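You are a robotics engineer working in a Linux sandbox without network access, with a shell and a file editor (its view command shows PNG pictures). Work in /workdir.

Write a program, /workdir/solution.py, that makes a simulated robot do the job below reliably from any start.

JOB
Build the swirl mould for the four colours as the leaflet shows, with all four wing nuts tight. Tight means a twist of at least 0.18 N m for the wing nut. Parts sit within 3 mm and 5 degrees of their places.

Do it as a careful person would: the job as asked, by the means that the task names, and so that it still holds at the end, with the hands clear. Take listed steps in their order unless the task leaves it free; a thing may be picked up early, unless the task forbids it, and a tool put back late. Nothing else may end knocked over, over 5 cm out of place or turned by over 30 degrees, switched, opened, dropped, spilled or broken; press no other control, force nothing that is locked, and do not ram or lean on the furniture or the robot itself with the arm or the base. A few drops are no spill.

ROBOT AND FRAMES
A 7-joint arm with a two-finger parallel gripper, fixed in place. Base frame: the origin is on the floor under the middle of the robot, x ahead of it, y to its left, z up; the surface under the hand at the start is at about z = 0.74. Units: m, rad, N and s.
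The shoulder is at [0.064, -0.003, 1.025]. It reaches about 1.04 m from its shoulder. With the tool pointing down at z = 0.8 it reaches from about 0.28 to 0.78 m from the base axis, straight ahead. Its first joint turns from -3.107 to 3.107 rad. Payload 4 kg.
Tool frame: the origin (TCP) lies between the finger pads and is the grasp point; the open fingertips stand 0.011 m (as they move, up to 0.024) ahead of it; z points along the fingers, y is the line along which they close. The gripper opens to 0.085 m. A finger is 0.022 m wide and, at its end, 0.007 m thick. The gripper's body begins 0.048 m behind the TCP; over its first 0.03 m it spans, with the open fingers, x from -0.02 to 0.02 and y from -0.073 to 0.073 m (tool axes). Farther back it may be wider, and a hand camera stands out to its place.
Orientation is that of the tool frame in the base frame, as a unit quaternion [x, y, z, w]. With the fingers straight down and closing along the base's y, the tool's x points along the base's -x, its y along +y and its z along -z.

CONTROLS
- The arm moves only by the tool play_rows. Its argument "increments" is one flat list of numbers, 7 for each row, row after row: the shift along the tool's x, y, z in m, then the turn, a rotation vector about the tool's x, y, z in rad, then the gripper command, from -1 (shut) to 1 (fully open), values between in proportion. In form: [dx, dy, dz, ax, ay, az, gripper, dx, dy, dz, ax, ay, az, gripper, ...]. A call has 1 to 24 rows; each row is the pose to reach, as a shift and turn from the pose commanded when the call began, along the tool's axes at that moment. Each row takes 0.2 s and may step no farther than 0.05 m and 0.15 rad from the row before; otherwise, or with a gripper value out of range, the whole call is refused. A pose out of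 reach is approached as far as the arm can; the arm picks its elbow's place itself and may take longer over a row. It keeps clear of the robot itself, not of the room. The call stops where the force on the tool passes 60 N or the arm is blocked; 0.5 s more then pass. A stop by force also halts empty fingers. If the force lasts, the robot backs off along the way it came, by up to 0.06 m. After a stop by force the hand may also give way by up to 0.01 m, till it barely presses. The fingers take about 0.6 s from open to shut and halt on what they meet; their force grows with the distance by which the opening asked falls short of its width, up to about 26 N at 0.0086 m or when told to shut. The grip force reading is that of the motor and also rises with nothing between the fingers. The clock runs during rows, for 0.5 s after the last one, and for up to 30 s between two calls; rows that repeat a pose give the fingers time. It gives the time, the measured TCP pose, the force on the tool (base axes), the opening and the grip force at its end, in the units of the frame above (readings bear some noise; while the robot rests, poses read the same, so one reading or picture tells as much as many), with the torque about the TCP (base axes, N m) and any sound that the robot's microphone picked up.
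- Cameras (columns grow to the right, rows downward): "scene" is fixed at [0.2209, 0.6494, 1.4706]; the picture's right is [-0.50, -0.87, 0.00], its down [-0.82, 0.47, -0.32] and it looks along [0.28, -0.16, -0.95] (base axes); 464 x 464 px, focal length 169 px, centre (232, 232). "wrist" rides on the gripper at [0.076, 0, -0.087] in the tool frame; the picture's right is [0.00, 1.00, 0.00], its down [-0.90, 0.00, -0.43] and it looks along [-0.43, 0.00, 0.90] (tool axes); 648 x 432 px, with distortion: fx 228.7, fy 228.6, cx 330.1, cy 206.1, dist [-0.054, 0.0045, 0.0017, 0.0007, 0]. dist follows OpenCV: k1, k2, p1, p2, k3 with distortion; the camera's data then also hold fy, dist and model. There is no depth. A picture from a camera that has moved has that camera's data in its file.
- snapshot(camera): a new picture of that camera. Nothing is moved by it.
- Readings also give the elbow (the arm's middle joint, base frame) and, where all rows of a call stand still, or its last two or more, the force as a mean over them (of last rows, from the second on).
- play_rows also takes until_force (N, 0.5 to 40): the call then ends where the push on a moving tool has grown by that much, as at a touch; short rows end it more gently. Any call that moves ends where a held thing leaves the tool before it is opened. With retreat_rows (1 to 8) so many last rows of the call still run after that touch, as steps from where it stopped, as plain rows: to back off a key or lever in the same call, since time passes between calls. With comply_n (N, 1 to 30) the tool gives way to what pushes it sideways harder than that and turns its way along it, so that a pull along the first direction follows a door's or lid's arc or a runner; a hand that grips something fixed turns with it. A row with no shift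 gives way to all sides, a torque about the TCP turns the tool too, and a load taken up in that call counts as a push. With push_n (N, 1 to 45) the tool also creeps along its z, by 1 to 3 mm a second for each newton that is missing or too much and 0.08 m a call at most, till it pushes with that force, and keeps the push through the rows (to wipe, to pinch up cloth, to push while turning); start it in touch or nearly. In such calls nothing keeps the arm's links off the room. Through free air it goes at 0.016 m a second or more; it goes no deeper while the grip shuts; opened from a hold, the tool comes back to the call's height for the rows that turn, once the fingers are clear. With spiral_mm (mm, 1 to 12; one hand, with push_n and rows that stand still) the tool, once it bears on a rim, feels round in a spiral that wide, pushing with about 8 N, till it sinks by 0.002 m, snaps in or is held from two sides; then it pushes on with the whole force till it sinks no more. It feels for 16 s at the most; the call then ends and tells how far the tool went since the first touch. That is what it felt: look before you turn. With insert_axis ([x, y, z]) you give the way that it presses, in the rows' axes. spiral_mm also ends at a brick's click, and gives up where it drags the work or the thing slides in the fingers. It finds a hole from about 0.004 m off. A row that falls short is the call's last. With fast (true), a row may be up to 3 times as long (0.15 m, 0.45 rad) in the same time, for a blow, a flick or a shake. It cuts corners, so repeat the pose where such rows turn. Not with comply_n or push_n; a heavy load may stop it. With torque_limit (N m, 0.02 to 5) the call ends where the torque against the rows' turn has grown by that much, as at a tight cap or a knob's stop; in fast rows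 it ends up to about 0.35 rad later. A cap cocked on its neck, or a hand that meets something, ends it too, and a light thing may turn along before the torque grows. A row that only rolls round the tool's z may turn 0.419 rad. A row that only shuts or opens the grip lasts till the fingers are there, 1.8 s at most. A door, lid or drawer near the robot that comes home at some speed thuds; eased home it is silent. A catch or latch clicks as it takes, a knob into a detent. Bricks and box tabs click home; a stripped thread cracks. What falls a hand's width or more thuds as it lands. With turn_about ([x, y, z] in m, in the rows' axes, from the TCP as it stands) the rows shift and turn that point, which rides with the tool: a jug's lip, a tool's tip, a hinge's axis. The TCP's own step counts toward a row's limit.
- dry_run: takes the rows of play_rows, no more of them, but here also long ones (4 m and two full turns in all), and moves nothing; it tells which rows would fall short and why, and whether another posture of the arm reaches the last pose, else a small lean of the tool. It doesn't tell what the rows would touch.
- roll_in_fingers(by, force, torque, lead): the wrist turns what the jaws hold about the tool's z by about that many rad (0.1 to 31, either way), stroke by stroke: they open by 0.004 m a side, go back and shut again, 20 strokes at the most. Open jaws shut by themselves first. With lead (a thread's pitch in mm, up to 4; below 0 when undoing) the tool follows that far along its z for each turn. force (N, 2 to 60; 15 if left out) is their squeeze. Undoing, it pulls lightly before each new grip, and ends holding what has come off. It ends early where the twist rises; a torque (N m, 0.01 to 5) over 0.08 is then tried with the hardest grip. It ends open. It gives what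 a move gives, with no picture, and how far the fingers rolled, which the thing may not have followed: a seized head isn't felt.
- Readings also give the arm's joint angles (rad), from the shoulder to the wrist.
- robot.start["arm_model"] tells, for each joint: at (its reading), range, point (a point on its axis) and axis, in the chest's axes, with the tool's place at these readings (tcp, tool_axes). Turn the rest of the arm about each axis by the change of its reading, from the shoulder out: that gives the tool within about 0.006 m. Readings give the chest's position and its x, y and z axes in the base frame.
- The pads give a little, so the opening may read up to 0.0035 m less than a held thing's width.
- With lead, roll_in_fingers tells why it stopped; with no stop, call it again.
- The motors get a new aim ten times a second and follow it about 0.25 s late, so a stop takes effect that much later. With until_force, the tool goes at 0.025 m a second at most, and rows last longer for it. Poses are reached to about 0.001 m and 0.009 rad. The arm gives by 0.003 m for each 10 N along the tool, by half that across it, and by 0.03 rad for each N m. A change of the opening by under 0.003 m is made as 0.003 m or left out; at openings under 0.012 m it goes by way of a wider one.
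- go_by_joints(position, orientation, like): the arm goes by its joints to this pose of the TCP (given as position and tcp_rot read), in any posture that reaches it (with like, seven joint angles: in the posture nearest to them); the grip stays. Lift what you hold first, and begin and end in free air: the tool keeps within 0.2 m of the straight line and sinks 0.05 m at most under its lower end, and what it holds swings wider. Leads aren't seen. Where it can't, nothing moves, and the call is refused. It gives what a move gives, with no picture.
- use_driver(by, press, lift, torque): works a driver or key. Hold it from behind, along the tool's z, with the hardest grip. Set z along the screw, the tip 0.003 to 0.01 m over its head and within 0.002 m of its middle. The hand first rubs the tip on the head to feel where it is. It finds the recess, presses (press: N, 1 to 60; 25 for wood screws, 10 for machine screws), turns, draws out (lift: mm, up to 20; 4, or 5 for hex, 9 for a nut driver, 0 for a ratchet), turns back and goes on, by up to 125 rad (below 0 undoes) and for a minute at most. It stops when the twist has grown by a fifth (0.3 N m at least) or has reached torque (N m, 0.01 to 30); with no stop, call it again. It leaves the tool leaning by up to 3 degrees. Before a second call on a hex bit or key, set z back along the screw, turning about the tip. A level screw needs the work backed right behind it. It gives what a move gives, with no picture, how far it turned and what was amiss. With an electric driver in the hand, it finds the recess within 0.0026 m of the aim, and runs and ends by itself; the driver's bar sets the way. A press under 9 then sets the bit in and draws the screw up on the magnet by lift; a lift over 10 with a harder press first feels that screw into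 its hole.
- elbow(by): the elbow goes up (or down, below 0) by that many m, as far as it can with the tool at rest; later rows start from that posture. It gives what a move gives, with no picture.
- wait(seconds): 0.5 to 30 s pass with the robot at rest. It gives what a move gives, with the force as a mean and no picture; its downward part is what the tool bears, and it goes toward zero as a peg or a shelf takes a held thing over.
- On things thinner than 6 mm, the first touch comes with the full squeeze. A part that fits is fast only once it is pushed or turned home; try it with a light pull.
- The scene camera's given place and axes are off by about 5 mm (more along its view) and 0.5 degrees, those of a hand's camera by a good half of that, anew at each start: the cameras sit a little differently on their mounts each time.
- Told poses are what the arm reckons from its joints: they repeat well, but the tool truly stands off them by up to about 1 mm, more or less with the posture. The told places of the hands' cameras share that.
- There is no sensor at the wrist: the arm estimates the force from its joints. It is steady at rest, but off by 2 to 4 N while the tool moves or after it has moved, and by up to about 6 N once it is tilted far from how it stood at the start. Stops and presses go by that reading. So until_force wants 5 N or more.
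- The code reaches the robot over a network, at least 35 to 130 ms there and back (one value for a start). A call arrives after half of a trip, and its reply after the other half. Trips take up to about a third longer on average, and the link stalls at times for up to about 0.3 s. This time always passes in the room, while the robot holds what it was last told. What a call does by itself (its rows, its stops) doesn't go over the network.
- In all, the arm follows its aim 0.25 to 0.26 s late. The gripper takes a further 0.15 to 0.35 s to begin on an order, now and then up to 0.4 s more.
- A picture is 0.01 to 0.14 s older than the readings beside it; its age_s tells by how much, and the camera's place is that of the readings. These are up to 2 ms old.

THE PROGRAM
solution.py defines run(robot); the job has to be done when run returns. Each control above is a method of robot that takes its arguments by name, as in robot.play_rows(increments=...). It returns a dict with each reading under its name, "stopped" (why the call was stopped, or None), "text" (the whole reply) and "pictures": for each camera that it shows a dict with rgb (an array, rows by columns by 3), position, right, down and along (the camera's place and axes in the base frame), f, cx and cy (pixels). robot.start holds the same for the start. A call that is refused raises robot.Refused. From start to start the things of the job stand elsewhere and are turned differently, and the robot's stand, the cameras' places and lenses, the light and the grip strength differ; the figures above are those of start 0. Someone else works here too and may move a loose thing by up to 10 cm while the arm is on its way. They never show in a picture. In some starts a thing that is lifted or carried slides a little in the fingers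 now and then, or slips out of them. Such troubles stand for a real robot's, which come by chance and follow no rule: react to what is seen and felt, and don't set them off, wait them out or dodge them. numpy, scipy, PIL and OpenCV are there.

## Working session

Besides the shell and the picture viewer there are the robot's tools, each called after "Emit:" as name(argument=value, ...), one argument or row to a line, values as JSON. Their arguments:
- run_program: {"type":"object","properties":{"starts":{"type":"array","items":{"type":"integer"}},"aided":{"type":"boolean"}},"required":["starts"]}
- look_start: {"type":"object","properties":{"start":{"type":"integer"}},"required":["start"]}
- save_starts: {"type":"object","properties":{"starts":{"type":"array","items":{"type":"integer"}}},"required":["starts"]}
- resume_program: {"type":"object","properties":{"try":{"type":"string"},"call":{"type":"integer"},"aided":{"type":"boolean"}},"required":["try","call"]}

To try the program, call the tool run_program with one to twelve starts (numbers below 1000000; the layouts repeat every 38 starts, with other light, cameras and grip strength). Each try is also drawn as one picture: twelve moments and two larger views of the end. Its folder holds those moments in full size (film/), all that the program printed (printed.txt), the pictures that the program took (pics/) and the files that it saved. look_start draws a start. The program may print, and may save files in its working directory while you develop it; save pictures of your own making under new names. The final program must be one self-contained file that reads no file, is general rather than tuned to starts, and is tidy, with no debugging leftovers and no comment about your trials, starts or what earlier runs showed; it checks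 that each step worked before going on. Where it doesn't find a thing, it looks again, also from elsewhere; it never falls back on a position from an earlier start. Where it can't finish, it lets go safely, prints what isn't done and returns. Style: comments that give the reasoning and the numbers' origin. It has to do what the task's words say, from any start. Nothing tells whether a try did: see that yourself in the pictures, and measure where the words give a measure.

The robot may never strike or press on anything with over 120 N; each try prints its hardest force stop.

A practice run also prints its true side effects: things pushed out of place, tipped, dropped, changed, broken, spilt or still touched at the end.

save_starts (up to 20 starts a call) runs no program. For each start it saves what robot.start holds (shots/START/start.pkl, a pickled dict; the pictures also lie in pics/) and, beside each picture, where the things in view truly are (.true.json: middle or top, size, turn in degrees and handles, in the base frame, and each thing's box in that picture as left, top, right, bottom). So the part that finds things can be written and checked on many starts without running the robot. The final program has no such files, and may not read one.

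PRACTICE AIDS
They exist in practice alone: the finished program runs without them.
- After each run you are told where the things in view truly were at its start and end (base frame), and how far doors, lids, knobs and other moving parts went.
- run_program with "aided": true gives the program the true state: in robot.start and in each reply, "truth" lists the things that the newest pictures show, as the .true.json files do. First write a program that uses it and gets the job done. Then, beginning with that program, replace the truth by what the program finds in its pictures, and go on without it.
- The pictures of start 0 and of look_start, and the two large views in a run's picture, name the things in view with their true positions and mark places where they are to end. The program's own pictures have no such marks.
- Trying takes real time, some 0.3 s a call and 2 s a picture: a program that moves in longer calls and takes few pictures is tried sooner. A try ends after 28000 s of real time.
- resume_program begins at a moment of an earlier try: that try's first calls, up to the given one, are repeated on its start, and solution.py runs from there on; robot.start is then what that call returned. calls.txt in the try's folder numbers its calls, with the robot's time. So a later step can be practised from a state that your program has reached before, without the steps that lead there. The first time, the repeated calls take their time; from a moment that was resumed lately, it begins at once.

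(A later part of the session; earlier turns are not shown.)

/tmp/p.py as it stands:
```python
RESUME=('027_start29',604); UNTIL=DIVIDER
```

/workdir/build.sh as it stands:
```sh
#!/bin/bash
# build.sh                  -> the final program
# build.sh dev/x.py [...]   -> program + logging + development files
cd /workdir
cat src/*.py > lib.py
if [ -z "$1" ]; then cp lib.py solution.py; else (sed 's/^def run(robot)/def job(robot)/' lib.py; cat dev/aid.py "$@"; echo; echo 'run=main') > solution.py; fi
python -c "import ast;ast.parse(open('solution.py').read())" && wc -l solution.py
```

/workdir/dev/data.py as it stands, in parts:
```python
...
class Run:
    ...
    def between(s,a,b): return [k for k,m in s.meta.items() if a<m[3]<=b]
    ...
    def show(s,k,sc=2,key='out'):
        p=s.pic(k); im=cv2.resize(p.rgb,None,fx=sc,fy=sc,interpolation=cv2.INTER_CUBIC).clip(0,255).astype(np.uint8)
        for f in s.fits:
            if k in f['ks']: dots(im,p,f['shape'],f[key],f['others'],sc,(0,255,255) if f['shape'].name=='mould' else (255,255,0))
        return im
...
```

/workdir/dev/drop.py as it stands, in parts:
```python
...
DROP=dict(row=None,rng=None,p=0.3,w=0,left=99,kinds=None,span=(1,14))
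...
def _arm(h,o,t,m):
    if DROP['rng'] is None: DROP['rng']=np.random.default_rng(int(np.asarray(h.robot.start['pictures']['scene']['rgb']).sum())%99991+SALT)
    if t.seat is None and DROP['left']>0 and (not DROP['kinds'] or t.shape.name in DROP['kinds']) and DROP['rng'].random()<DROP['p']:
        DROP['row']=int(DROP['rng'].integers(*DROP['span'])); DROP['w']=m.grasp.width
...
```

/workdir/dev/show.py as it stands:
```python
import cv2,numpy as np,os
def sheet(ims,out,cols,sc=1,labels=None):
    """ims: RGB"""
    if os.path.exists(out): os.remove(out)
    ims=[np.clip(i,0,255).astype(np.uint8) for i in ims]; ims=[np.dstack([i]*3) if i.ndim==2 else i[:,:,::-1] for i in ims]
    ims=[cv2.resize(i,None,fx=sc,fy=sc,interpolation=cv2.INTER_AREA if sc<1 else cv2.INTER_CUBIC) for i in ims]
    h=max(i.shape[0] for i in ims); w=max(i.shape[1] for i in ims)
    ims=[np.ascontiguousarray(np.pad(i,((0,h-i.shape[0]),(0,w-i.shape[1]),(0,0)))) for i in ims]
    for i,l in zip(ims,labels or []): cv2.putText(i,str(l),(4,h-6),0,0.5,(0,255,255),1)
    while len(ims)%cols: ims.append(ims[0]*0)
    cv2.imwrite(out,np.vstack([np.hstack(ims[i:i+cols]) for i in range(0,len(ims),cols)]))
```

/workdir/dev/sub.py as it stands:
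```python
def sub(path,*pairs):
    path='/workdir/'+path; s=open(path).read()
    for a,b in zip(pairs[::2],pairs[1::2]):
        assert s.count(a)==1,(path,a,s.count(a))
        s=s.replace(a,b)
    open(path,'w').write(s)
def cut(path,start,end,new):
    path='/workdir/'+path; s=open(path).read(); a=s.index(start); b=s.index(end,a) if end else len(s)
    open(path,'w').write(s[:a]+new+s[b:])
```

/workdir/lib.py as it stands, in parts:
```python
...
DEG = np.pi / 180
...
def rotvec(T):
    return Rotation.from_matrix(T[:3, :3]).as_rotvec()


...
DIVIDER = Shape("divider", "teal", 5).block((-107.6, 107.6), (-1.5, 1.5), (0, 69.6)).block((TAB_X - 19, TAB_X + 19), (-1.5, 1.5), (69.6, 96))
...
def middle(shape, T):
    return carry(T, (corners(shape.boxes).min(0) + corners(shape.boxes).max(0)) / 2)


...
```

```bash
cd /workdir; python - <<'E'
import sys; sys.path.insert(0,'dev')
from sub import *
sub('dev/drop.py',"DROP['rng'].random()<DROP['p']:","DROP['rng'].random()<DROP.get(t.shape.name,DROP['p'])*(0.4 if hasattr(t,'was') else 1):")
E
echo "DROP.update(p=0.14,divider=0.4,pin=0.3,nut=0.1,span=(3,8),left=4); LIMIT=3300; MOST_SETBACKS=7" > /tmp/p.py; ./build.sh dev/drop.py /tmp/p.py
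```

```text
2489 solution.py
```

Emit:
run_program(
  starts=[36,37,20,21,23,24,64,67],
  aided=true,
)

```text
start 36: the program ran to its end; ended at 772 s after 335 calls; force stops 0; side effects: none; picture: runs/029_start36/film.png
truly, at the start (base frame, m): mould base middle [0.462, 0.496, 0.796], turned -46.0 degrees; long mould wall middle [0.006, 0.687, 0.78], turned 18.0 degrees; long mould wall middle [0.149, 0.633, 0.783], turned 45.0 degrees; slotted mould end middle [0.142, 0.534, 0.783], turned 45.0 degrees; slotted mould end middle [0.248, 0.641, 0.783], turned 45.0 degrees; divider middle [0.613, 0.175, 0.796], turned 48.0 degrees; divider middle [0.641, 0.149, 0.796], turned -132.0 degrees; divider middle [0.669, 0.124, 0.796], turned 48.0 degrees; spacer comb middle [0.272, 0.492, 0.758], turned 141.0 degrees; clamp bar middle [0.569, 0.308, 0.76], turned -42.0 degrees; clamp bar middle [0.617, 0.265, 0.76], turned -42.0 degrees; wing nut middle [0.348, 0.306, 0.747], turned 41.0 degrees; wing nut middle [0.558, 0.203, 0.755], turned 140.0 degrees; wing nut middle [0.261, 0.423, 0.747], turned 108.0 degrees; wing nut middle [0.441, 0.16, 0.755], turned 79.0 degrees; divider board middle [0.592, 0.193, 0.753], turned -42.0 degrees
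truly, at the end (base frame, m): mould base middle [0.439, 0.474, 0.796], turned -43.0 degrees; long mould wall middle [0.703, -0.146, 0.881], turned -90.0 degrees; long mould wall middle [0.403, 0.435, 0.795], turned -43.0 degrees; slotted mould end middle [0.143, 0.534, 0.783], turned 45.0 degrees; slotted mould end middle [0.252, 0.637, 0.783], turned 45.0 degrees; divider middle [0.613, 0.175, 0.796], turned 48.0 degrees; divider middle [0.641, 0.149, 0.796], turned -132.0 degrees; divider middle [0.669, 0.124, 0.796], turned 48.0 degrees; spacer comb middle [0.598, -0.042, 0.754], turned -30.0 degrees; clamp bar middle [0.7, 0.007, 0.744], turned -90.0 degrees; wing nut middle [0.441, 0.16, 0.755], turned 79.0 degrees; divider board middle [0.592, 0.193, 0.753], turned -42.0 degrees
Setback: the arm did not get where it should (injected drop).
Setback: the wall has moved in the fingers.
Setback: the wall has moved in the fingers.
Setback: the wall had to be put down.
Setback: the wall is not where it was.
Setback: the wall is not where it was.
Not done: 1 wall(s) to put in, 2 pin(s) to put in, 2 end(s) to put in, 3 divider(s) to put in, 1 comb(s) to put in, 2 bar(s) to put in, 4 nut(s) to put in.

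start 37: the program ran to its end; ended at 1779 s after 913 calls; force stops 0; side effects: none; picture: runs/029_start37/film.png
truly, at the start (base frame, m): mould base middle [0.504, -0.127, 0.796], turned -23.0 degrees; brass pin middle [0.343, 0.081, 0.798], turned -92.0 degrees; brass pin middle [0.403, 0.079, 0.798], turned -92.0 degrees; long mould wall middle [0.545, 0.252, 0.783], turned -179.0 degrees; long mould wall middle [0.427, 0.179, 0.783], turned -4.0 degrees; slotted mould end middle [0.385, 0.14, 0.783], turned -2.0 degrees; slotted mould end middle [0.535, 0.136, 0.783], turned -2.0 degrees; divider middle [0.446, -0.462, 0.796], turned 0.0 degrees; divider middle [0.446, -0.5, 0.796], turned 180.0 degrees; divider middle [0.446, -0.538, 0.796], turned 0.0 degrees; spacer comb middle [0.295, -0.071, 0.754], turned -87.0 degrees; clamp bar middle [0.516, -0.34, 0.76], turned -90.0 degrees; clamp bar middle [0.516, -0.405, 0.76], turned -90.0 degrees; wing nut middle [0.52, -0.602, 0.747], turned 109.0 degrees; wing nut middle [0.396, -0.405, 0.758], turned -95.0 degrees; wing nut middle [0.292, -0.234, 0.747], turned -34.0 degrees
truly, at the end (base frame, m): mould base middle [0.503, -0.127, 0.796], turned -23.0 degrees; brass pin middle [0.523, -0.078, 0.798], turned -7.0 degrees; long mould wall middle [0.523, -0.078, 0.795], turned 157.0 degrees; long mould wall middle [0.484, -0.174, 0.795], turned -22.0 degrees; slotted mould end middle [0.402, -0.084, 0.795], turned -112.0 degrees; slotted mould end middle [0.606, -0.168, 0.795], turned 68.0 degrees; divider middle [0.496, -0.146, 0.808], turned -23.0 degrees; divider middle [0.512, -0.106, 0.808], turned -22.0 degrees; divider middle [0.505, -0.126, 0.808], turned 157.0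 degrees; spacer comb middle [0.504, -0.126, 0.828], turned -112.0 degrees; clamp bar middle [0.62, -0.174, 0.834], turned 158.0 degrees; clamp bar middle [0.388, -0.078, 0.834], turned -23.0 degrees; wing nut middle [0.407, -0.03, 0.848], turned -67.0 degrees; wing nut middle [0.367, -0.126, 0.848], turned 110.0 degrees; wing nut middle [0.64, -0.127, 0.848], turned -50.0 degrees; mould wall board middle [0.461, 0.173, 0.756], turned -92.0 degrees
Setback: the arm did not get where it should (injected drop).
Setback: the arm did not get where it should (injected drop).
The mould is built and its four nuts are tight.

start 20: the program ran to its end; ended at 2321 s after 1098 calls; force stops 0; side effects: none; picture: runs/029_start20/film.png
truly, at the start (base frame, m): mould base middle [0.474, 0.36, 0.796], turned 137.0 degrees; brass pin middle [0.132, 0.381, 0.798], turned -53.0 degrees; brass pin middle [0.181, 0.417, 0.798], turned -53.0 degrees; long mould wall middle [0.186, 0.723, 0.775], turned 25.0 degrees; long mould wall middle [0.153, 0.538, 0.783], turned -133.0 degrees; slotted mould end middle [0.129, 0.453, 0.783], turned 37.0 degrees; slotted mould end middle [0.249, 0.542, 0.783], turned 37.0 degrees; divider middle [0.646, 0.065, 0.796], turned 47.0 degrees; divider middle [0.674, 0.039, 0.796], turned -133.0 degrees; divider middle [0.702, 0.013, 0.796], turned 47.0 degrees; spacer comb middle [0.308, 0.283, 0.754], turned -90.0 degrees; clamp bar middle [0.605, 0.199, 0.76], turned -43.0 degrees; clamp bar middle [0.652, 0.155, 0.76], turned -43.0 degrees; wing nut middle [0.546, -0.073, 0.747], turned 158.0 degrees; wing nut middle [0.57, 0.067, 0.758], turned -48.0 degrees; wing nut middle [0.467, 0.161, 0.747], turned -45.0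 degrees
truly, at the end (base frame, m): mould base middle [0.473, 0.36, 0.796], turned 137.0 degrees; brass pin middle [0.509, 0.398, 0.798], turned 127.0 degrees; brass pin middle [0.437, 0.322, 0.798], turned -99.0 degrees; long mould wall middle [0.509, 0.398, 0.795], turned 137.0 degrees; long mould wall middle [0.438, 0.322, 0.795], turned -43.0 degrees; slotted mould end middle [0.394, 0.435, 0.795], turned -133.0 degrees; slotted mould end middle [0.554, 0.285, 0.795], turned 47.0 degrees; divider middle [0.488, 0.376, 0.808], turned 137.0 degrees; divider middle [0.474, 0.361, 0.808], turned -43.0 degrees; divider middle [0.459, 0.345, 0.808], turned 137.0 degrees; spacer comb middle [0.473, 0.361, 0.828], turned -133.0 degrees; clamp bar middle [0.565, 0.274, 0.834], turned -43.0 degrees; clamp bar middle [0.382, 0.446, 0.834], turned -43.0 degrees; wing nut middle [0.345, 0.408, 0.848], turned -146.0 degrees; wing nut middle [0.529, 0.236, 0.848], turned -83.0 degrees; wing nut middle [0.416, 0.484, 0.848], turned 22.0 degrees
Setback: the arm did not get where it should (stopped in row 9: the arm was blocked (arm near the robot's body); the commanded pose is now the measured one).
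Setback: the arm did not get where it should (injected drop).
Setback: the arm did not get where it should (injected drop).
Setback: the fingers missed the nut.
Setback: the arm did not get where it should (injected drop).
Setback: the arm did not get where it should (injected drop).
Setback: no nut is found that can be taken.
The mould is built and its four nuts are tight.

start 21: the program ran to its end; ended at 1062 s after 522 calls; force stops 0; side effects: none; picture: runs/029_start21/film.png
truly, at the start (base frame, m): mould base middle [0.419, 0.373, 0.796], turned -49.0 degrees; long mould wall middle [0.102, 0.698, 0.775], turned 50.0 degrees; long mould wall middle [0.167, 0.552, 0.783], turned 40.0 degrees; slotted mould end middle [0.146, 0.464, 0.783], turned 46.0 degrees; slotted mould end middle [0.25, 0.572, 0.783], turned 46.0 degrees; divider middle [0.607, 0.095, 0.796], turned 45.0 degrees; divider middle [0.634, 0.068, 0.796], turned -135.0 degrees; divider middle [0.66, 0.041, 0.796], turned 45.0 degrees; spacer comb middle [0.29, 0.527, 0.762], turned 46.0 degrees; clamp bar middle [0.57, 0.23, 0.76], turned -45.0 degrees; clamp bar middle [0.616, 0.184, 0.76], turned -45.0 degrees; wing nut middle [0.553, 0.125, 0.755], turned -27.0 degrees; wing nut middle [0.38, 0.189, 0.747], turned 30.0 degrees; wing nut middle [0.776, 0.069, 0.747], turned 154.0 degrees; divider board middle [0.588, 0.114, 0.753], turned -45.0 degrees
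truly, at the end (base frame, m): mould base middle [0.419, 0.373, 0.796], turned -49.0 degrees; long mould wall middle [0.38, 0.34, 0.795], turned -49.0 degrees; long mould wall middle [0.458, 0.408, 0.795], turned 131.0 degrees; slotted mould end middle [0.168, 0.611, 0.754], turned -30.0 degrees; slotted mould end middle [0.492, 0.291, 0.795], turned 41.0 degrees; divider middle [0.607, 0.095, 0.796], turned 45.0 degrees; divider middle [0.634, 0.068, 0.796], turned -135.0 degrees; divider middle [0.66, 0.041, 0.796], turned 45.0 degrees; spacer comb middle [0.675, -0.084, 0.754], turned 0.0 degrees; clamp bar middle [0.668, -0.193, 0.744], turned 45.0 degrees; clamp bar middle [0.616, 0.184, 0.76], turned -45.0 degrees; wing nut middle [0.38, 0.189, 0.747], turned 30.0 degrees; mould wall board middle [0.173, 0.542, 0.756], turned -44.0 degrees; swirl mould leaflet middle [0.574, 0.587, 0.873], turned -37.0 degrees
Setback: the arm did not get where it should (injected drop).
Setback: the arm did not get where it should (injected drop).
Setback: the arm did not get where it should (injected drop).
Setback: there is no clear way.
Setback: there is no clear way.
Setback: the end had to be put down.
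Setback: the arm did not get where it should (injected drop).
Not done: 1 end(s) to put in, 3 divider(s) to put in, 1 comb(s) to put in, 2 bar(s) to put in, 4 nut(s) to put in.

start 23: the program ran to its end; ended at 761 s after 328 calls; force stops 0; side effects: none; picture: runs/029_start23/film.png
truly, at the start (base frame, m): mould base middle [0.563, 0.328, 0.796], turned -46.0 degrees; brass pin middle [0.263, 0.327, 0.798], turned -49.0 degrees; brass pin middle [0.309, 0.366, 0.798], turned -49.0 degrees; long mould wall middle [0.225, 0.546, 0.783], turned 41.0 degrees; long mould wall middle [0.268, 0.497, 0.783], turned 41.0 degrees; slotted mould end middle [0.254, 0.398, 0.783], turned 41.0 degrees; slotted mould end middle [0.367, 0.497, 0.783], turned 41.0 degrees; divider middle [0.734, 0.021, 0.796], turned 42.0 degrees; divider middle [0.76, -0.008, 0.796], turned -138.0 degrees; divider middle [0.785, -0.036, 0.796], turned 42.0 degrees; spacer comb middle [0.42, 0.249, 0.754], turned -123.0 degrees; clamp bar middle [0.706, 0.159, 0.76], turned -48.0 degrees; clamp bar middle [0.749, 0.11, 0.76], turned -48.0 degrees; wing nut middle [0.33, 0.244, 0.747], turned -89.0 degrees; wing nut middle [0.682, 0.038, 0.755], turned -7.0 degrees; wing nut middle [0.531, 0.129, 0.747], turned 141.0 degrees
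truly, at the end (base frame, m): mould base middle [0.562, 0.326, 0.796], turned -47.0 degrees; brass pin middle [0.269, 0.387, 0.753], turned -44.0 degrees; long mould wall middle [0.6, 0.361, 0.795], turned 133.0 degrees; long mould wall middle [0.523, 0.291, 0.795], turned -47.0 degrees; slotted mould end middle [0.254, 0.399, 0.783], turned 41.0 degrees; slotted mould end middle [0.367, 0.497, 0.783], turned 41.0 degrees; divider middle [0.734, 0.021, 0.796], turned 42.0 degrees; divider middle [0.76, -0.008, 0.796], turned -138.0 degrees; divider middle [0.785, -0.036, 0.796], turned 42.0 degrees; spacer comb middle [0.42, 0.249, 0.754], turned -123.0 degrees; clamp bar middle [0.706, 0.159, 0.76], turned -48.0 degrees; clamp bar middle [0.749, 0.11, 0.76], turned -48.0 degrees; wing nut middle [0.33, 0.244, 0.747], turned -89.0 degrees; wing nut middle [0.682, 0.038, 0.755], turned -7.0 degrees; wing nut middle [0.531, 0.129, 0.747], turned 141.0 degrees; wing nut middle [0.432, 0.115, 0.747], turned 124.0 degrees
Setback: the arm did not get where it should (injected drop).
Setback: no pin is found that can be taken.
Setback: the fingers missed the pin.
Setback: no pin is found that can be taken.
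Setback: no pin is found that can be taken.
Not done: 1 pin(s) to put in, 2 end(s) to put in, 3 divider(s) to put in, 1 comb(s) to put in, 2 bar(s) to put in, 4 nut(s) to put in.

start 24: the program ran to its end; ended at 1974 s after 968 calls; force stops 0; side effects: none; picture: runs/029_start24/film.png
truly, at the start (base frame, m): mould base middle [0.53, -0.049, 0.796], turned -91.0 degrees; brass pin middle [0.352, 0.173, 0.798], turned -81.0 degrees; brass pin middle [0.411, 0.183, 0.798], turned -81.0 degrees; long mould wall middle [0.42, 0.399, 0.783], turned 10.0 degrees; long mould wall middle [0.457, 0.31, 0.783], turned -161.0 degrees; slotted mould end middle [0.382, 0.238, 0.783], turned 9.0 degrees; slotted mould end middle [0.53, 0.263, 0.783], turned 9.0 degrees; divider middle [0.446, -0.362, 0.796], turned 0.0 degrees; divider middle [0.446, -0.4, 0.796], turned -180.0 degrees; divider middle [0.446, -0.438, 0.796], turned 0.0 degrees; spacer comb middle [0.371, 0.032, 0.754], turned -174.0 degrees; clamp bar middle [0.516, -0.24, 0.76], turned -90.0 degrees; clamp bar middle [0.516, -0.305, 0.76], turned -90.0 degrees; wing nut middle [0.327, 0.088, 0.747], turned 92.0 degrees; wing nut middle [0.396, -0.305, 0.758], turned -95.0 degrees; wing nut middle [0.292, -0.119, 0.747], turned 167.0 degrees
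truly, at the end (base frame, m): mould base middle [0.529, -0.049, 0.796], turned -91.0 degrees; brass pin middle [0.477, -0.048, 0.798], turned -91.0 degrees; brass pin middle [0.582, -0.049, 0.798], turned 111.0 degrees; long mould wall middle [0.478, -0.048, 0.795], turned -91.0 degrees; long mould wall middle [0.582, -0.049, 0.795], turned 89.0 degrees; slotted mould end middle [0.531, 0.061, 0.795], turned 180.0 degrees; slotted mould end middle [0.529, -0.158, 0.795], turned -1.0 degrees; divider middle [0.551, -0.049, 0.808], turned -90.0 degrees; divider middle [0.51, -0.048, 0.808], turned -90.0 degrees; divider middle [0.53, -0.049, 0.808], turned 90.0 degrees; spacer comb middle [0.53, -0.048, 0.828], turned 180.0 degrees; clamp bar middle [0.531, 0.077, 0.834], turned -90.0 degrees; clamp bar middle [0.528, -0.174, 0.834], turned -91.0 degrees; wing nut middle [0.58, -0.175, 0.848], turned 100.0 degrees; wing nut middle [0.479, 0.078, 0.848], turned -124.0 degrees; wing nut middle [0.476, -0.174, 0.848], turned 134.0 degrees
Setback: the arm did not get where it should (injected drop).
Setback: the arm did not get where it should (injected drop).
Setback: the arm did not get where it should (injected drop).
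Setback: the arm did not get where it should (injected drop).
The mould is built and its four nuts are tight.

start 64: the program ran to its end; ended at 1850 s after 892 calls; force stops 0; side effects: none; picture: runs/029_start64/film.png
truly, at the start (base frame, m): mould base middle [0.537, 0.489, 0.796], turned -41.0 degrees; long mould wall middle [0.207, 0.716, 0.783], turned 42.0 degrees; long mould wall middle [0.183, 0.609, 0.783], turned 41.0 degrees; slotted mould end middle [0.213, 0.538, 0.783], turned 45.0 degrees; slotted mould end middle [0.318, 0.644, 0.783], turned 45.0 degrees; divider middle [0.677, 0.165, 0.796], turned 45.0 degrees; divider middle [0.704, 0.138, 0.796], turned -135.0 degrees; divider middle [0.731, 0.112, 0.796], turned 45.0 degrees; spacer comb middle [0.346, 0.38, 0.754], turned -13.0 degrees; clamp bar middle [0.641, 0.301, 0.76], turned -45.0 degrees; clamp bar middle [0.687, 0.255, 0.76], turned -45.0 degrees; wing nut middle [0.429, 0.284, 0.747], turned -25.0 degrees; wing nut middle [0.607, 0.195, 0.755], turned -7.0 degrees; wing nut middle [0.399, 0.236, 0.747], turned 169.0 degrees; wing nut middle [0.492, 0.358, 0.747], turned -93.0 degrees; divider board middle [0.658, 0.184, 0.753], turned -45.0 degrees
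truly, at the end (base frame, m): mould base middle [0.485, 0.436, 0.796], turned -42.0 degrees; brass pin middle [0.52, 0.474, 0.798], turned 122.0 degrees; brass pin middle [0.45, 0.398, 0.798], turned 135.0 degrees; long mould wall middle [0.52, 0.474, 0.795], turned 138.0 degrees; long mould wall middle [0.45, 0.397, 0.795], turned -42.0 degrees; slotted mould end middle [0.566, 0.361, 0.795], turned 48.0 degrees; divider middle [0.47, 0.42, 0.808], turned -42.0 degrees; divider middle [0.498, 0.452, 0.808], turned -42.0 degrees; divider middle [0.485, 0.435, 0.808], turned 138.0 degrees; spacer comb middle [0.485, 0.436, 0.828], turned -132.0 degrees; clamp bar middle [0.578, 0.351, 0.834], turned -43.0 degrees; clamp bar middle [0.392, 0.521, 0.834], turned -43.0 degrees; wing nut middle [0.613, 0.39, 0.848], turned 162.0 degrees; wing nut middle [0.543, 0.313, 0.848], turned 156.0 degrees; divider board middle [0.658, 0.184, 0.753], turned -45.0 degrees; swirl mould leaflet middle [0.707, 0.638, 0.873], turned -55.0 degrees
Setback: the arm did not get where it should (injected drop).
Setback: the arm did not get where it should (injected drop).
The mould is built and its four nuts are tight.

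start 67: the program ran to its end; ended at 1694 s after 958 calls; force stops 0; side effects: swirl divider0 on the floor; picture: runs/029_start67/film.png
truly, at the start (base frame, m): mould base middle [0.514, 0.382, 0.796], turned -47.0 degrees; brass pin middle [0.223, 0.397, 0.798], turned -45.0 degrees; brass pin middle [0.266, 0.439, 0.798], turned -45.0 degrees; long mould wall middle [0.161, 0.723, 0.775], turned 58.0 degrees; long mould wall middle [0.217, 0.567, 0.783], turned 45.0 degrees; slotted mould end middle [0.209, 0.468, 0.783], turned 45.0 degrees; slotted mould end middle [0.316, 0.573, 0.783], turned 45.0 degrees; divider middle [0.677, 0.095, 0.796], turned 45.0 degrees; divider middle [0.704, 0.068, 0.796], turned -135.0 degrees; divider middle [0.731, 0.041, 0.796], turned 45.0 degrees; spacer comb middle [0.472, 0.58, 0.754], turned -55.0 degrees; clamp bar middle [0.641, 0.23, 0.76], turned -45.0 degrees; clamp bar middle [0.687, 0.184, 0.76], turned -45.0 degrees; wing nut middle [0.402, 0.203, 0.747], turned 149.0 degrees; wing nut middle [0.607, 0.129, 0.755], turned 131.0 degrees; wing nut middle [0.51, 0.018, 0.747], turned -86.0 degrees
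truly, at the end (base frame, m): mould base middle [0.514, 0.382, 0.796], turned -47.0 degrees; brass pin middle [0.476, 0.346, 0.798], turned 127.0 degrees; brass pin middle [0.552, 0.417, 0.798], turned 165.0 degrees; long mould wall middle [0.552, 0.418, 0.795], turned 133.0 degrees; long mould wall middle [0.476, 0.346, 0.795], turned -47.0 degrees; slotted mould end middle [0.44, 0.463, 0.795], turned -136.0 degrees; slotted mould end middle [0.59, 0.302, 0.795], turned 43.0 degrees; divider middle [0.5, 0.368, 0.808], turned -47.0 degrees; divider middle [0.516, 0.382, 0.808], turned 133.0 degrees; spacer comb middle [0.685, -0.105, 0.755], turned 160.0 degrees; clamp bar middle [0.375, 0.309, 0.744], turned -150.0 degrees; clamp bar middle [0.687, 0.184, 0.76], turned -45.0 degrees; wing nut middle [0.402, 0.203, 0.747], turned 149.0 degrees; wing nut middle [0.608, 0.128, 0.755], turned 131.0 degrees; wing nut middle [0.51, 0.018, 0.747], turned -86.0 degrees; wing nut middle [0.488, 0.188, 0.747], turned 70.0 degrees
Setback: the arm did not get where it should (injected drop).
Setback: the arm did not get where it should (injected drop).
Setback: the arm did not get where it should (injected drop).
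Setback: the arm did not get where it should (injected drop).
Setback: the divider does not go in.
Setback: the divider does not go in.
Setback: the divider does not go in.
Setback: the divider had to be put down.
Setback: the divider does not go in.
Setback: the arm did not get where it should (stopped in row 14: the held thing left the tool; the commanded pose is now the measured one).
Setback: no divider is found that can be taken.
Not done: 1 divider(s) to put in, 1 comb(s) to put in, 2 bar(s) to put in, 4 nut(s) to put in.
```

```bash
cd /workdir; cat lg.sh ov.sh; for s in 36 21 23; do echo "---- $s"; grep "^===" runs/029_start$s/log.txt | grep -v "=== BACK\|=== nut" | cut -c5-150; done
```

```text
#!/bin/bash
# lg.sh run from to
sed -n "$2,$3p" runs/$1/log.txt | sed 's/play_rows/pr/; s/ j3=[-0-9.]*//; s/M=\[[^]]*\] //; s/{.mean force.*//; s/.until_force.: /uf/; s/the force on the tool changed by about/dF/; s/, /,/g' | grep -v snapshot | cut -c1-${4:-130}
#!/bin/bash
grep -n '^===' runs/$1/log.txt | grep -v -E 'STEP|BACK|ROUND' | sed 's/=== //; s/0000000000[0-9]*//; s/the arm did not get where it should//; s/; the commanded.*//; s/, /,/g' | cut -c1-${2:-105}
---- 36
ROUND call 1
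STOCK complete
STEP call 36 t=54.4 built 1
holds comb 110 err=[-0.4, 0.5, 0.4] tilt 7/7 yaw 141.0/-39.3
take comb lean 7 0 w 0.022 open 0.044 0.044 cost 0.05
set_down [598.4, -41.1, 740.0] [0.0, 0.0, 150.0]
STEP call 57 t=124.6 built 1
holds bar 224 err=[-0.3, 1.1, 0.0] tilt 0/0 yaw -42.0/48.3
take bar lean 0 0 w 0.03 open 0.052 0.052 cost 0.0
set_down [699.9, 8.2, 740.0] [0.0, 0.0, 180.0]
STEP call 75 t=158.2 built 1
holds wall 28 err=[-0.8, 0.6, 0.0] tilt 0/180 yaw 45.0/-134.5
take wall lean 0 0 w 0.02 open 0.042 0.042 cost 0.0
STEP call 98 t=201.3 built 2
haul [0.035 0.061]
take wall lean 0 0 w 0.02 open 0.042 0.042 cost 0.0
STEP call 109 t=222.3 built 2
holds wall 0 err=[-0.9, 0.2, 0.1] tilt 4/176 yaw 18.0/-162.0
holds wall 4 err=[-0.9, 0.2, 0.1] tilt 4/176 yaw 18.0/-162.0
take wall lean 4 0 w 0.02 open 0.042 0.042 cost 3.49
INJECT row 3
TROUBLE the arm did not get where it should (injected drop)
ROUND call 124
STOCK complete
STEP call 177 t=363.8 built 2
TROUBLE the wall has moved in the fingers
ROUND call 178
STOCK complete
STEP call 206 t=434.6 built 2
TROUBLE the wall has moved in the fingers
ROUND call 208
STOCK complete
STEP call 237 t=507.1 built 2
TROUBLE the wall had to be put down
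ROUND call 244
STOCK complete
STEP call 271 t=594.0 built 2
holds wall 44 err=[-0.2, 1.4, 0.0] tilt 90/90 yaw 12.0/12.1
take wall lean 20 70 w 0.07 open 0.085 0.085 cost 3.7
TROUBLE the wall is not where it was
ROUND call 279
STOCK complete
STEP call 307 t=682.7 built 2
holds wall 44 err=[-0.0, 1.3, 0.9] tilt 90/89 yaw 12.0/12.1
take wall lean 10 80 w 0.07 open 0.085 0.085 cost 3.75
set_down [668.9, -144.7, 881.0] [127.3, -0.0, 127.3]
STEP call 328 t=754.0 built 2
TROUBLE the wall is not where it was
---- 21
ROUND call 1
STOCK complete
STEP call 39 t=56.9 built 1
holds comb 38 err=[-0.4, 0.2, 0.0] tilt 0/0 yaw 46.0/-133.7
take comb lean 0 0 w 0.022 open 0.036 0.044 cost 0.24
set_down [674.4, -82.8, 740.0] [0.0, 0.0, 180.0]
STEP call 58 t=126.2 built 1
holds bar 254 err=[0.0, 1.0, 0.0] tilt 0/180 yaw -45.0/-134.9
take bar lean 0 0 w 0.03 open 0.052 0.052 cost 0.41
set_down [669.8, -194.2, 740.0] [0.0, 0.0, -45.0]
STEP call 76 t=163.7 built 1
holds wall 28 err=[0.2, 0.7, 0.0] tilt 0/0 yaw 40.0/39.9
take wall lean 0 0 w 0.02 open 0.042 0.042 cost 0.0
INJECT row 0
TROUBLE the arm did not get where it should (injected drop)
ROUND call 93
STOCK complete
STEP call 123 t=238.9 built 1
into seat wall 0
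STEP call 128 t=279.7 built 1
holds wall 28 err=[-0.1, 0.5, 0.0] tilt 0/180 yaw 40.0/-139.9
take wall lean 0 0 w 0.02 open 0.042 0.042 cost 0.03
INJECT row 2
TROUBLE the arm did not get where it should (injected drop)
ROUND call 144
STOCK complete
STEP call 175 t=355.7 built 1
into seat wall 0
STEP call 180 t=396.3 built 1
holds wall 18 err=[-0.6, -0.2, 0.0] tilt 0/180 yaw 50.0/-129.7
take wall lean 10 10 w 0.02 open 0.042 0.042 cost 0.28
STEP call 206 t=441.6 built 2
holds wall 2 err=[-0.4, 0.2, 0.4] tilt 25/155 yaw 41.0/-139.3
take wall lean 25 0 w 0.02 open 0.042 0.042 cost 0.58
STEP call 230 t=481.4 built 3
holds pin 120 err=[1.6, -0.5, 0.0] tilt 0/180 yaw -44.0/0.8
take pin lean 0 0 w 0.01 open 0.032 0.032 cost 0.0
STEP call 256 t=524.1 built 4
holds pin 120 err=[-1.2, -0.4, 0.0] tilt 0/0 yaw -44.0/-48.6
take pin lean 0 0 w 0.01 open 0.032 0.032 cost 0.0
STEP call 280 t=563.3 built 5
holds end 28 err=[-0.1, 0.8, 0.6] tilt 10/170 yaw 46.0/-134.0
take end lean 10 0 w 0.012 open 0.034 0.034 cost 0.09
STEP call 303 t=599.2 built 6
holds end 42 err=[0.2, 0.3, 0.0] tilt 0/0 yaw 46.0/46.0
take end lean 10 10 w 0.012 open 0.034 0.034 cost 0.12
INJECT row 2
TROUBLE the arm did not get where it should (injected drop)
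ROUND call 321
STOCK complete
STEP call 350 t=679.7 built 6
into seat end 1
STEP call 355 t=713.3 built 6
holds end 16 err=[0.1, 0.6, 0.0] tilt 90/90 yaw 47.0/-133.3
take end lean 10 80 w 0.07 open 0.085 0.085 cost 4.56
set_down [223.7, 330.3, 786.0] [23.5, -87.8, 23.5]
TROUBLE there is no clear way
ROUND call 368
STOCK complete
STEP call 397 t=781.1 built 6
set_down [223.7, 330.3, 786.0] [23.5, -87.8, 23.5]
TROUBLE there is no clear way
ROUND call 399
STOCK complete
STEP call 427 t=843.8 built 6
TROUBLE the end had to be put down
ROUND call 437
STOCK complete
STEP call 467 t=927.3 built 6
holds end 46 err=[-0.5, 0.4, 0.0] tilt 90/90 yaw -7.0/-6.9
take end lean 40 50 w 0.07 open 0.085 0.085 cost 3.76
set_down [170.1, 617.2, 794.0] [-46.7, 80.9, 46.7]
STEP call 485 t=984.4 built 6
holds end 136 err=[-0.1, 0.5, 0.0] tilt 90/90 yaw 54.0/4.2
take end lean 40 50 w 0.012 open 0.034 0.034 cost 2.05
set_down [187.6, 647.6, 748.0] [0.0, 0.0, -30.0]
STEP call 505 t=1028.7 built 6
holds end 47 err=[-0.7, -0.2, 0.0] tilt 0/180 yaw -30.0/149.8
take end lean 10 10 w 0.012 open 0.034 0.034 cost 0.99
INJECT row 3
TROUBLE the arm did not get where it should (injected drop)
---- 23
ROUND call 0
STOCK complete
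STEP call 31 t=47.2 built 1
holds wall 39 err=[-0.0, -0.1, 0.0] tilt 0/180 yaw 41.0/-138.9
take wall lean 0 0 w 0.02 open 0.042 0.042 cost 0.0
STEP call 57 t=116.9 built 2
haul [0.005 0.035]
take wall lean 0 0 w 0.02 open 0.042 0.042 cost 0.0
STEP call 67 t=137.1 built 2
holds wall 43 err=[-0.4, -0.5, 0.0] tilt 0/180 yaw 41.0/-138.9
take wall lean 0 0 w 0.02 open 0.042 0.042 cost 0.0
STEP call 89 t=174.5 built 3
holds pin 120 err=[0.9, -0.7, 0.0] tilt 0/0 yaw -49.0/-59.7
take pin lean 0 0 w 0.01 open 0.032 0.032 cost 0.0
INJECT row 3
TROUBLE the arm did not get where it should (injected drop)
ROUND call 104
STOCK complete
STEP call 132 t=247.2 built 3
into seat pin 0
STEP call 137 t=288.7 built 3
holds pin 120 err=[0.3, 0.3, 0.0] tilt 0/180 yaw -49.0/151.9
take pin lean 10 10 w 0.01 open 0.032 0.032 cost 0.09
STEP call 163 t=340.1 built 4
holds pin 0 err=[0.8, 0.9, 0.0] tilt 90/90 yaw -43.0/137.2
holds pin 0 err=[0.8, 0.9, 0.0] tilt 90/90 yaw -43.0/137.2
TROUBLE no pin is found that can be taken
ROUND call 169
STOCK complete
STEP call 200 t=403.0 built 4
holds pin 0 err=[1.2, -0.7, 5.1] tilt 90/84 yaw -43.0/138.8
holds pin 0 err=[1.2, -0.7, 5.1] tilt 90/84 yaw -43.0/138.8
shove pin [327.1, 423.5, 781.2] [-140.7, -56.1, 15.0] [-23. -22.   0.]
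STEP call 210 t=457.8 built 4
holds pin 0 err=[1.3, -1.7, 9.3] tilt 90/101 yaw -43.0/110.9
holds pin 0 err=[1.3, -1.7, 9.3] tilt 90/101 yaw -43.0/110.9
shove pin [327.1, 422.5, 785.5] [-140.7, -56.1, 15.0] [-23. -22.   0.]
STEP call 221 t=486.6 built 4
holds pin 4 err=[1.3, -2.2, 5.8] tilt 90/78 yaw -43.0/-51.1
take pin lean 43 70 w 0.01 open 0.018 0.032 cost 8.98
TROUBLE the fingers missed the pin
ROUND call 240
STOCK complete
STEP call 270 t=579.4 built 4
holds pin 0 err=[1.6, -0.5, 3.9] tilt 90/85 yaw -43.0/130.6
holds pin 0 err=[1.6, -0.5, 3.9] tilt 90/85 yaw -43.0/130.6
TROUBLE no pin is found that can be taken
ROUND call 276
STOCK complete
STEP call 307 t=671.2 built 4
holds pin 0 err=[1.4, -0.7, 4.5] tilt 90/85 yaw -43.0/-57.7
holds pin 0 err=[1.4, -0.7, 4.5] tilt 90/85 yaw -43.0/-57.7
shove pin [225.1, 332.2, 780.6] [56.5, -154.7, -41.5] [24. 21.  0.]
STEP call 319 t=733.8 built 4
holds pin 0 err=[-0.2, 0.8, 1.1] tilt 90/91 yaw -44.0/135.9
holds pin 0 err=[-0.2, 0.8, 1.1] tilt 90/91 yaw -44.0/135.9
TROUBLE no pin is found that can be taken
```

```bash
cd /workdir; grep "^===" runs/029_start67/log.txt | grep -v "=== BACK\|=== nut" | cut -c5-150 | sed -n '/built 7/,$p'; echo ------; grep "^===" runs/029_start20/log.txt | grep -B6 -A6 "TROUBLE \(the arm did not get where it should (stopped\|the fingers\|no nut\)" | cut -c5-150
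```

```text
STEP call 309 t=625.3 built 7
holds divider 98 err=[-0.1, -0.7, 0.0] tilt 0/0 yaw -135.0/-135.1
take divider lean 0 0 w 0.038 open 0.06 0.06 cost 0.0
INJECT row 0
TROUBLE the arm did not get where it should (injected drop)
ROUND call 326
STOCK complete
STEP call 354 t=704.1 built 7
into seat divider 0
STEP call 359 t=745.1 built 7
holds divider 98 err=[-0.3, -0.2, 0.0] tilt 0/0 yaw -135.0/-135.1
take divider lean 0 0 w 0.038 open 0.06 0.06 cost 0.02
STEP call 385 t=787.7 built 8
holds divider 59 err=[0.2, -0.7, 0.0] tilt 0/0 yaw 45.0/44.9
take divider lean 0 0 w 0.038 open 0.06 0.06 cost 0.02
INJECT row 3
TROUBLE the arm did not get where it should (injected drop)
ROUND call 402
STOCK complete
STEP call 435 t=870.6 built 8
into seat divider 1
STEP call 440 t=911.2 built 8
holds divider 70 err=[-0.2, -0.6, 0.0] tilt 0/0 yaw 45.0/45.0
take divider lean 20 20 w 0.038 open 0.06 0.06 cost 0.28
STEP call 468 t=951.9 built 9
holds divider 24 err=[-0.1, -0.6, 0.3] tilt 92/92 yaw 46.0/45.7
take divider lean 22 70 w 0.038 open 0.06 0.06 cost 2.88
holders [677.2, 93.7, 747.4] [-0.1, 0.0, -135.1]
TROUBLE the divider does not go in
ROUND call 541
STOCK complete
STEP call 572 t=1073.2 built 9
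holders [676.8, 94.0, 747.8] [-0.0, 0.0, -135.1]
TROUBLE the divider does not go in
ROUND call 630
STOCK complete
STEP call 661 t=1181.4 built 9
holders [676.8, 94.2, 748.2] [-0.1, -0.0, -135.0]
TROUBLE the divider does not go in
ROUND call 718
STOCK complete
STEP call 748 t=1297.4 built 9
TROUBLE the divider had to be put down
ROUND call 756
STOCK complete
STEP call 786 t=1383.8 built 9
holds divider 34 err=[0.4, -0.3, 0.4] tilt 90/90 yaw 78.0/78.4
take divider lean 31 60 w 0.038 open 0.06 0.06 cost 4.25
holders [677.4, 94.2, 747.5] [-0.0, 0.0, -135.1]
TROUBLE the divider does not go in
ROUND call 865
STOCK complete
STEP call 897 t=1519.1 built 9
holders [677.1, 94.2, 748.3] [-0.0, -0.0, -135.1]
TROUBLE the arm did not get where it should (stopped in row 14: the held thing left the tool; the commanded pose is now the measured one)
ROUND call 900
STOCK complete
STEP call 952 t=1649.4 built 9
holds divider 0 err=[-0.6, 0.2, 2.3] tilt 0/0 yaw -47.0/-46.6
holds divider 0 err=[-0.6, 0.2, 2.3] tilt 0/0 yaw -47.0/-46.6
TROUBLE no divider is found that can be taken
------
STEP call 99 t=200.0 built 3
holds pin 120 err=[2.3, -1.1, 0.0] tilt 0/180 yaw -53.0/47.8
take pin lean 0 0 w 0.01 open 0.032 0.032 cost 0.0
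STEP call 124 t=242.8 built 4
holds pin 120 err=[1.7, -0.5, 0.0] tilt 0/0 yaw -53.0/-49.3
take pin lean 0 0 w 0.01 open 0.032 0.032 cost 0.0
TROUBLE the arm did not get where it should (stopped in row 9: the arm was blocked (arm near the robot's body); the commanded pose is now the meas
BACK call 130
ROUND call 131
STOCK complete
STEP call 161 t=304.3 built 4
holds pin 120 err=[-0.5, -0.5, 0.0] tilt 0/0 yaw -53.0/70.2
take pin lean 10 10 w 0.01 open 0.032 0.032 cost 0.09

nut s=0.70 n=123 [0.2, 0.3, 4.4] [0.2, -0.0, 99.5]
nut s=0.49 n=132 [0.3, -0.1, -1.4] [-0.2, 0.2, 64.9]
nut s=0.56 n=273 [0.7, 0.4, -0.0] [-0.1, -0.2, 64.5]
STEP call 669 t=1373.6 built 15
holds nut 172 err=[0.6, 0.8, 0.3] tilt 90/90 yaw -45.0/-44.7
take nut lean 10 80 w 0.0346 open 0.0566 0.0566 cost 2.73
TROUBLE the fingers missed the nut
BACK call 685
ROUND call 688
STOCK complete
STEP call 715 t=1454.8 built 15
holds nut 126 err=[0.3, 1.0, 0.3] tilt 90/90 yaw -32.0/148.6
take nut lean 10 80 w 0.0346 open 0.0426 0.0566 cost 3.61

ROUND call 899
STOCK nut:3
STEP call 954 t=1960.9 built 16
nut s=0.23 n=242 [-0.0, 0.3, 5.2] [-0.0, -0.0, 26.0]
into seat nut 3
STEP call 959 t=2000.8 built 16
TROUBLE no nut is found that can be taken
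BACK call 959
ROUND call 960
STOCK complete
STEP call 990 t=2047.2 built 16
holds nut 0 err=[1.0, 0.2, 0.0] tilt 99/101 yaw -78.0/101.1
holds nut 0 err=[1.0, 0.2, 0.0] tilt 99/101 yaw -78.0/101.1
```

```bash
cd /workdir; n=$(grep -n "=== take divider lean 22 70" runs/029_start67/log.txt | cut -d: -f1); ./lg.sh 029_start67 $n $((n+75)) 140
```

```text
=== take divider lean 22 70 w 0.038 open 0.06 0.06 cost 2.88
#474 pr 24  t=971.9 p=[0.6423,0.2142,0.8925] F=[0.8,-2.5,-0.4] op=0.06 ff=0.0  
#475 pr 5  t=973.5 p=[0.6427,0.2204,0.8392] F=[0.6,-2.4,-1.2] op=0.06 ff=0.1  
   fit divider p154 n=122 s=0.93 d=[0.2,-0.1,-0.1] [-0.0,0.2,0.1]
#477 pr 1  t=974.3 p=[0.65,0.214,0.8159] F=[1.2,-0.4,-1.8] op=0.06 ff=0.1  
#478 pr 6 {uf7} t=976.4 p=[0.6581,0.2038,0.7832] F=[2.3,-1.6,-1.2] op=0.06 ff=0.1  
#479 pr 5  t=978.4 p=[0.658,0.2039,0.783] F=[2.3,-1.6,-0.8] op=0.038 ff=39.3  
#480 pr 4  t=979.7 p=[0.6577,0.2043,0.8181] F=[-0.3,-2.2,-2.6] op=0.038 ff=38.9  
=== holders [677.2,93.7,747.4] [-0.1,0.0,-135.1]
#481 pr 24  t=985.1 p=[0.619,0.0689,0.9761] F=[1.0,-1.8,-2.5] op=0.038 ff=38.8  
#482 pr 14  t=988.5 p=[0.623,0.0651,0.8774] F=[0.9,-0.9,-1.3] op=0.038 ff=38.7  
   fit divider p155 n=122 s=0.75 d=[0.8,1.2,-0.9] [0.8,-0.5,0.2]
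   fit divider p155 n=122 s=0.76 d=[0.9,2.1,-1.1] [1.8,-0.5,0.1]
   fit holders p155 n=439 s=0.84 d=[-0.3,0.6,1.3] [0.0,-0.0,0.0]
#484 pr 1  t=989.4 p=[0.6233,0.0662,0.8634] F=[1.0,-0.6,-2.7] op=0.038 ff=39.0  
   fit divider p156 n=122 s=0.80 d=[1.0,1.2,-1.0] [0.8,-0.6,0.2]
   fit divider p156 n=122 s=0.79 d=[0.9,2.2,-1.1] [1.8,-0.5,-0.0]
   fit holders p156 n=251 s=0.89 d=[0.0,0.2,-0.1] [0.0,-0.0,-0.2]
#486 pr 3 {uf7} t=991.0 p=[0.6232,0.066,0.8554] F=[0.7,-0.5,-2.0] op=0.038 ff=38.7 stopped in row 3: the force on the tool changed by as muc
   fit divider p157 n=122 s=0.79 d=[0.9,1.2,-1.0] [0.8,-0.6,0.2]
   fit divider p157 n=122 s=0.80 d=[0.9,1.4,-1.0] [1.1,-0.5,0.2]
#488 pr 1  t=991.9 p=[0.623,0.0656,0.8627] F=[1.5,-1.9,-4.2] op=0.038 ff=38.5  
   fit divider p158 n=122 s=0.80 d=[0.8,1.3,-0.9] [0.9,-0.5,0.1]
   fit divider p158 n=122 s=0.80 d=[0.7,1.8,-1.0] [1.4,-0.4,0.1]
   fit holders p158 n=251 s=0.90 d=[-0.2,-0.3,-0.2] [0.0,-0.0,0.0]
#490 pr 1  t=992.8 p=[0.6223,0.0662,0.8631] F=[0.9,-1.9,-3.8] op=0.038 ff=39.0  
   fit divider p159 n=122 s=0.79 d=[0.8,1.2,-0.9] [0.8,-0.5,0.2]
   fit divider p159 n=122 s=0.80 d=[0.7,1.8,-1.0] [1.5,-0.4,0.1]
   fit holders p159 n=248 s=0.87 d=[0.2,0.1,0.2] [0.0,-0.0,0.1]
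#492 pr 1  t=993.7 p=[0.6232,0.0656,0.8632] F=[0.9,-0.8,-4.7] op=0.038 ff=38.9  
   fit divider p160 n=122 s=0.78 d=[0.8,1.2,-0.9] [0.8,-0.5,0.2]
   fit divider p160 n=122 s=0.80 d=[0.7,1.8,-1.0] [1.5,-0.4,0.1]
   fit holders p160 n=251 s=0.88 d=[0.2,0.0,0.3] [0.0,-0.0,-0.2]
#494 pr 1  t=994.7 p=[0.6235,0.0667,0.8639] F=[0.3,-1.4,-3.8] op=0.038 ff=38.5  
#495 pr 3 {uf7} t=996.1 p=[0.6225,0.0665,0.8554] F=[-0.4,-0.7,-0.8] op=0.038 ff=38.5 stopped in row 3: the force on the tool changed by as m
   fit divider p161 n=118 s=0.76 d=[0.9,0.9,-0.9] [0.6,-0.5,0.2]
   fit divider p161 n=118 s=0.77 d=[0.8,1.6,-0.9] [1.3,-0.4,0.2]
#497 pr 1  t=997.0 p=[0.6226,0.0667,0.8638] F=[-0.2,-0.1,-2.5] op=0.038 ff=38.8  
   fit divider p162 n=122 s=0.77 d=[0.7,1.2,-0.8] [0.8,-0.4,0.2]
   fit divider p162 n=122 s=0.73 d=[0.8,1.3,-0.9] [1.0,-0.5,0.2]
   fit holders p162 n=250 s=0.89 d=[-0.4,-0.0,-0.1] [0.0,-0.0,0.1]
#499 pr 1  t=997.9 p=[0.6235,0.0653,0.8636] F=[0.7,0.1,-1.7] op=0.038 ff=39.1  
#500 pr 3 {uf7} t=999.3 p=[0.6233,0.0652,0.8553] F=[0.6,-0.1,-1.9] op=0.038 ff=38.7 stopped in row 3: the force on the tool changed by as mu
   fit divider p163 n=118 s=0.77 d=[0.8,1.0,-0.9] [0.7,-0.5,0.2]
   fit divider p163 n=118 s=0.81 d=[0.8,1.6,-0.9] [1.3,-0.4,0.2]
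#502 pr 1  t=1000.2 p=[0.6231,0.0655,0.8636] F=[1.8,0.6,-3.9] op=0.038 ff=38.6  
   fit divider p164 n=122 s=0.79 d=[0.7,1.2,-0.8] [0.8,-0.4,0.1]
   fit divider p164 n=122 s=0.76 d=[0.8,1.4,-0.9] [1.1,-0.4,0.2]
   fit holders p164 n=256 s=0.91 d=[0.2,-0.1,-0.2] [0.0,-0.0,0.0]
#504 pr 1  t=1001.1 p=[0.6218,0.0669,0.8635] F=[2.2,0.2,-4.5] op=0.038 ff=38.9  
#505 pr 3 {uf7} t=1002.5 p=[0.622,0.0666,0.8555] F=[-0.2,0.0,-1.7] op=0.038 ff=38.7 stopped in row 3: the force on the tool changed by as mu
   fit divider p165 n=122 s=0.74 d=[0.8,0.8,-0.9] [0.6,-0.5,0.2]
   fit divider p165 n=122 s=0.75 d=[0.7,1.3,-0.9] [1.1,-0.4,0.2]
#507 pr 1  t=1003.4 p=[0.6217,0.0663,0.8627] F=[-0.1,0.5,-3.4] op=0.038 ff=39.0  
   fit divider p166 n=122 s=0.81 d=[0.6,1.2,-0.8] [0.8,-0.4,0.1]
   fit divider p166 n=122 s=0.75 d=[0.6,1.6,-0.9] [1.3,-0.4,0.1]
   fit holders p166 n=248 s=0.90 d=[-0.1,-0.1,-0.0] [-0.0,-0.0,0.0]
#509 pr 1  t=1004.4 p=[0.6214,0.0655,0.863] F=[0.0,0.2,-3.1] op=0.038 ff=39.6  
#510 pr 3 {uf7} t=1005.9 p=[0.6217,0.0652,0.8553] F=[1.4,0.0,-1.1] op=0.038 ff=38.8 stopped in row 3: the force on the tool changed by as mu
   fit divider p167 n=122 s=0.76 d=[0.7,0.9,-0.8] [0.6,-0.4,0.2]
   fit divider p167 n=122 s=0.79 d=[0.6,1.9,-0.9] [1.6,-0.3,0.0]
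#512 pr 1  t=1006.8 p=[0.622,0.0649,0.8631] F=[0.8,0.8,-3.1] op=0.038 ff=38.6  
```

```bash
cd /workdir; cat > dev/tmp.py <<'E'
from data import *
r=Run('029_start67')
ims=[r.show(k,2) for k in (154,156,157)]
ks=r.between(800,900); print(ks[:6])
ims.append(r.show(ks[1],2))
sheet(ims,'/workdir/v.png',2,0.75)
for k in (156,157,161,163,165,ks[1],ks[2]):
    f=[f for f in r.fits if k in f['ks'] and f['shape'] is DIVIDER]
    tr=[t for t in r.truth[k] if t['name'] in('divider','divider board')]
    for t in tr: print(k,t['name'],t['centre'],t['yaw'],t['tilt'],t.get('size'))
    for x in f: print('   fit',middle(DIVIDER,x['out']).round(4),np.round(rotvec(x['out'])/DEG,1))
E
cd dev; OMP_NUM_THREADS=1 python tmp.py
```

```text
[278, 279, 280, 281, 282, 283]
156 divider [0.677, 0.096, 0.822] -135.0 1 [0.216, 0.003, 0.096]
156 divider [0.5, 0.368, 0.808] -47.0 0 [0.216, 0.003, 0.096]
156 divider [0.516, 0.382, 0.808] 133.0 0 [0.216, 0.003, 0.096]
156 divider board [0.658, 0.114, 0.753] -45.0 0 [0.25, 0.3, 0.026]
   fit [0.678 0.094 0.822] [  -0.3   -0.4 -135.1]
   fit [0.678 0.094 0.821] [   0.3   -1.5 -135.3]
157 divider [0.678, 0.095, 0.814] -135.0 1 [0.216, 0.003, 0.096]
157 divider [0.5, 0.368, 0.808] -47.0 0 [0.216, 0.003, 0.096]
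157 divider [0.516, 0.382, 0.808] 133.0 0 [0.216, 0.003, 0.096]
157 divider board [0.658, 0.114, 0.753] -45.0 0 [0.25, 0.3, 0.026]
   fit [0.678 0.094 0.814] [  -0.1   -0.5 -135.1]
   fit [0.677 0.094 0.814] [   0.1   -0.9 -135. ]
161 divider [0.677, 0.096, 0.814] -135.0 1 [0.216, 0.003, 0.096]
161 divider [0.5, 0.368, 0.808] -47.0 0 [0.216, 0.003, 0.096]
161 divider [0.516, 0.382, 0.808] 133.0 0 [0.216, 0.003, 0.096]
161 divider board [0.658, 0.114, 0.753] -45.0 0 [0.25, 0.3, 0.026]
   fit [0.677 0.095 0.814] [  -0.2   -0.  -135. ]
   fit [0.677 0.095 0.814] [   0.3   -0.9 -135. ]
163 divider [0.678, 0.095, 0.814] -135.0 1 [0.216, 0.003, 0.096]
163 divider [0.5, 0.368, 0.808] -47.0 0 [0.216, 0.003, 0.096]
163 divider [0.516, 0.382, 0.808] 133.0 0 [0.216, 0.003, 0.096]
163 divider board [0.658, 0.114, 0.753] -45.0 0 [0.25, 0.3, 0.026]
   fit [0.677 0.093 0.814] [  -0.2   -0.2 -135. ]
   fit [0.678 0.093 0.814] [   0.2   -0.9 -135.1]
165 divider [0.676, 0.096, 0.814] -135.0 1 [0.216, 0.003, 0.096]
165 divider [0.5, 0.368, 0.808] -47.0 0 [0.216, 0.003, 0.096]
165 divider [0.516, 0.382, 0.808] 133.0 0 [0.216, 0.003, 0.096]
165 divider board [0.658, 0.114, 0.753] -45.0 0 [0.25, 0.3, 0.026]
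   fit [0.676 0.095 0.814] [  -0.2   -0.1 -135. ]
   fit [0.676 0.095 0.814] [   0.1   -0.6 -135.1]
279 divider [0.677, 0.095, 0.821] -135.0 2 [0.216, 0.003, 0.096]
279 divider [0.5, 0.368, 0.808] -47.0 0 [0.216, 0.003, 0.096]
279 divider [0.516, 0.382, 0.808] 133.0 0 [0.216, 0.003, 0.096]
279 divider board [0.658, 0.114, 0.753] -45.0 0 [0.25, 0.3, 0.026]
   fit [0.677 0.094 0.821] [  -0.1   -0.2 -135. ]
   fit [0.677 0.094 0.821] [   0.    -0.3 -135. ]
280 divider [0.678, 0.095, 0.814] -135.0 2 [0.216, 0.003, 0.096]
280 divider [0.5, 0.368, 0.808] -47.0 0 [0.216, 0.003, 0.096]
280 divider [0.516, 0.382, 0.808] 133.0 0 [0.216, 0.003, 0.096]
280 divider board [0.658, 0.114, 0.753] -45.0 0 [0.25, 0.3, 0.026]
   fit [0.677 0.094 0.814] [   0.1    0.  -134.8]
   fit [0.677 0.094 0.814] [   0.     0.1 -134.8]
```

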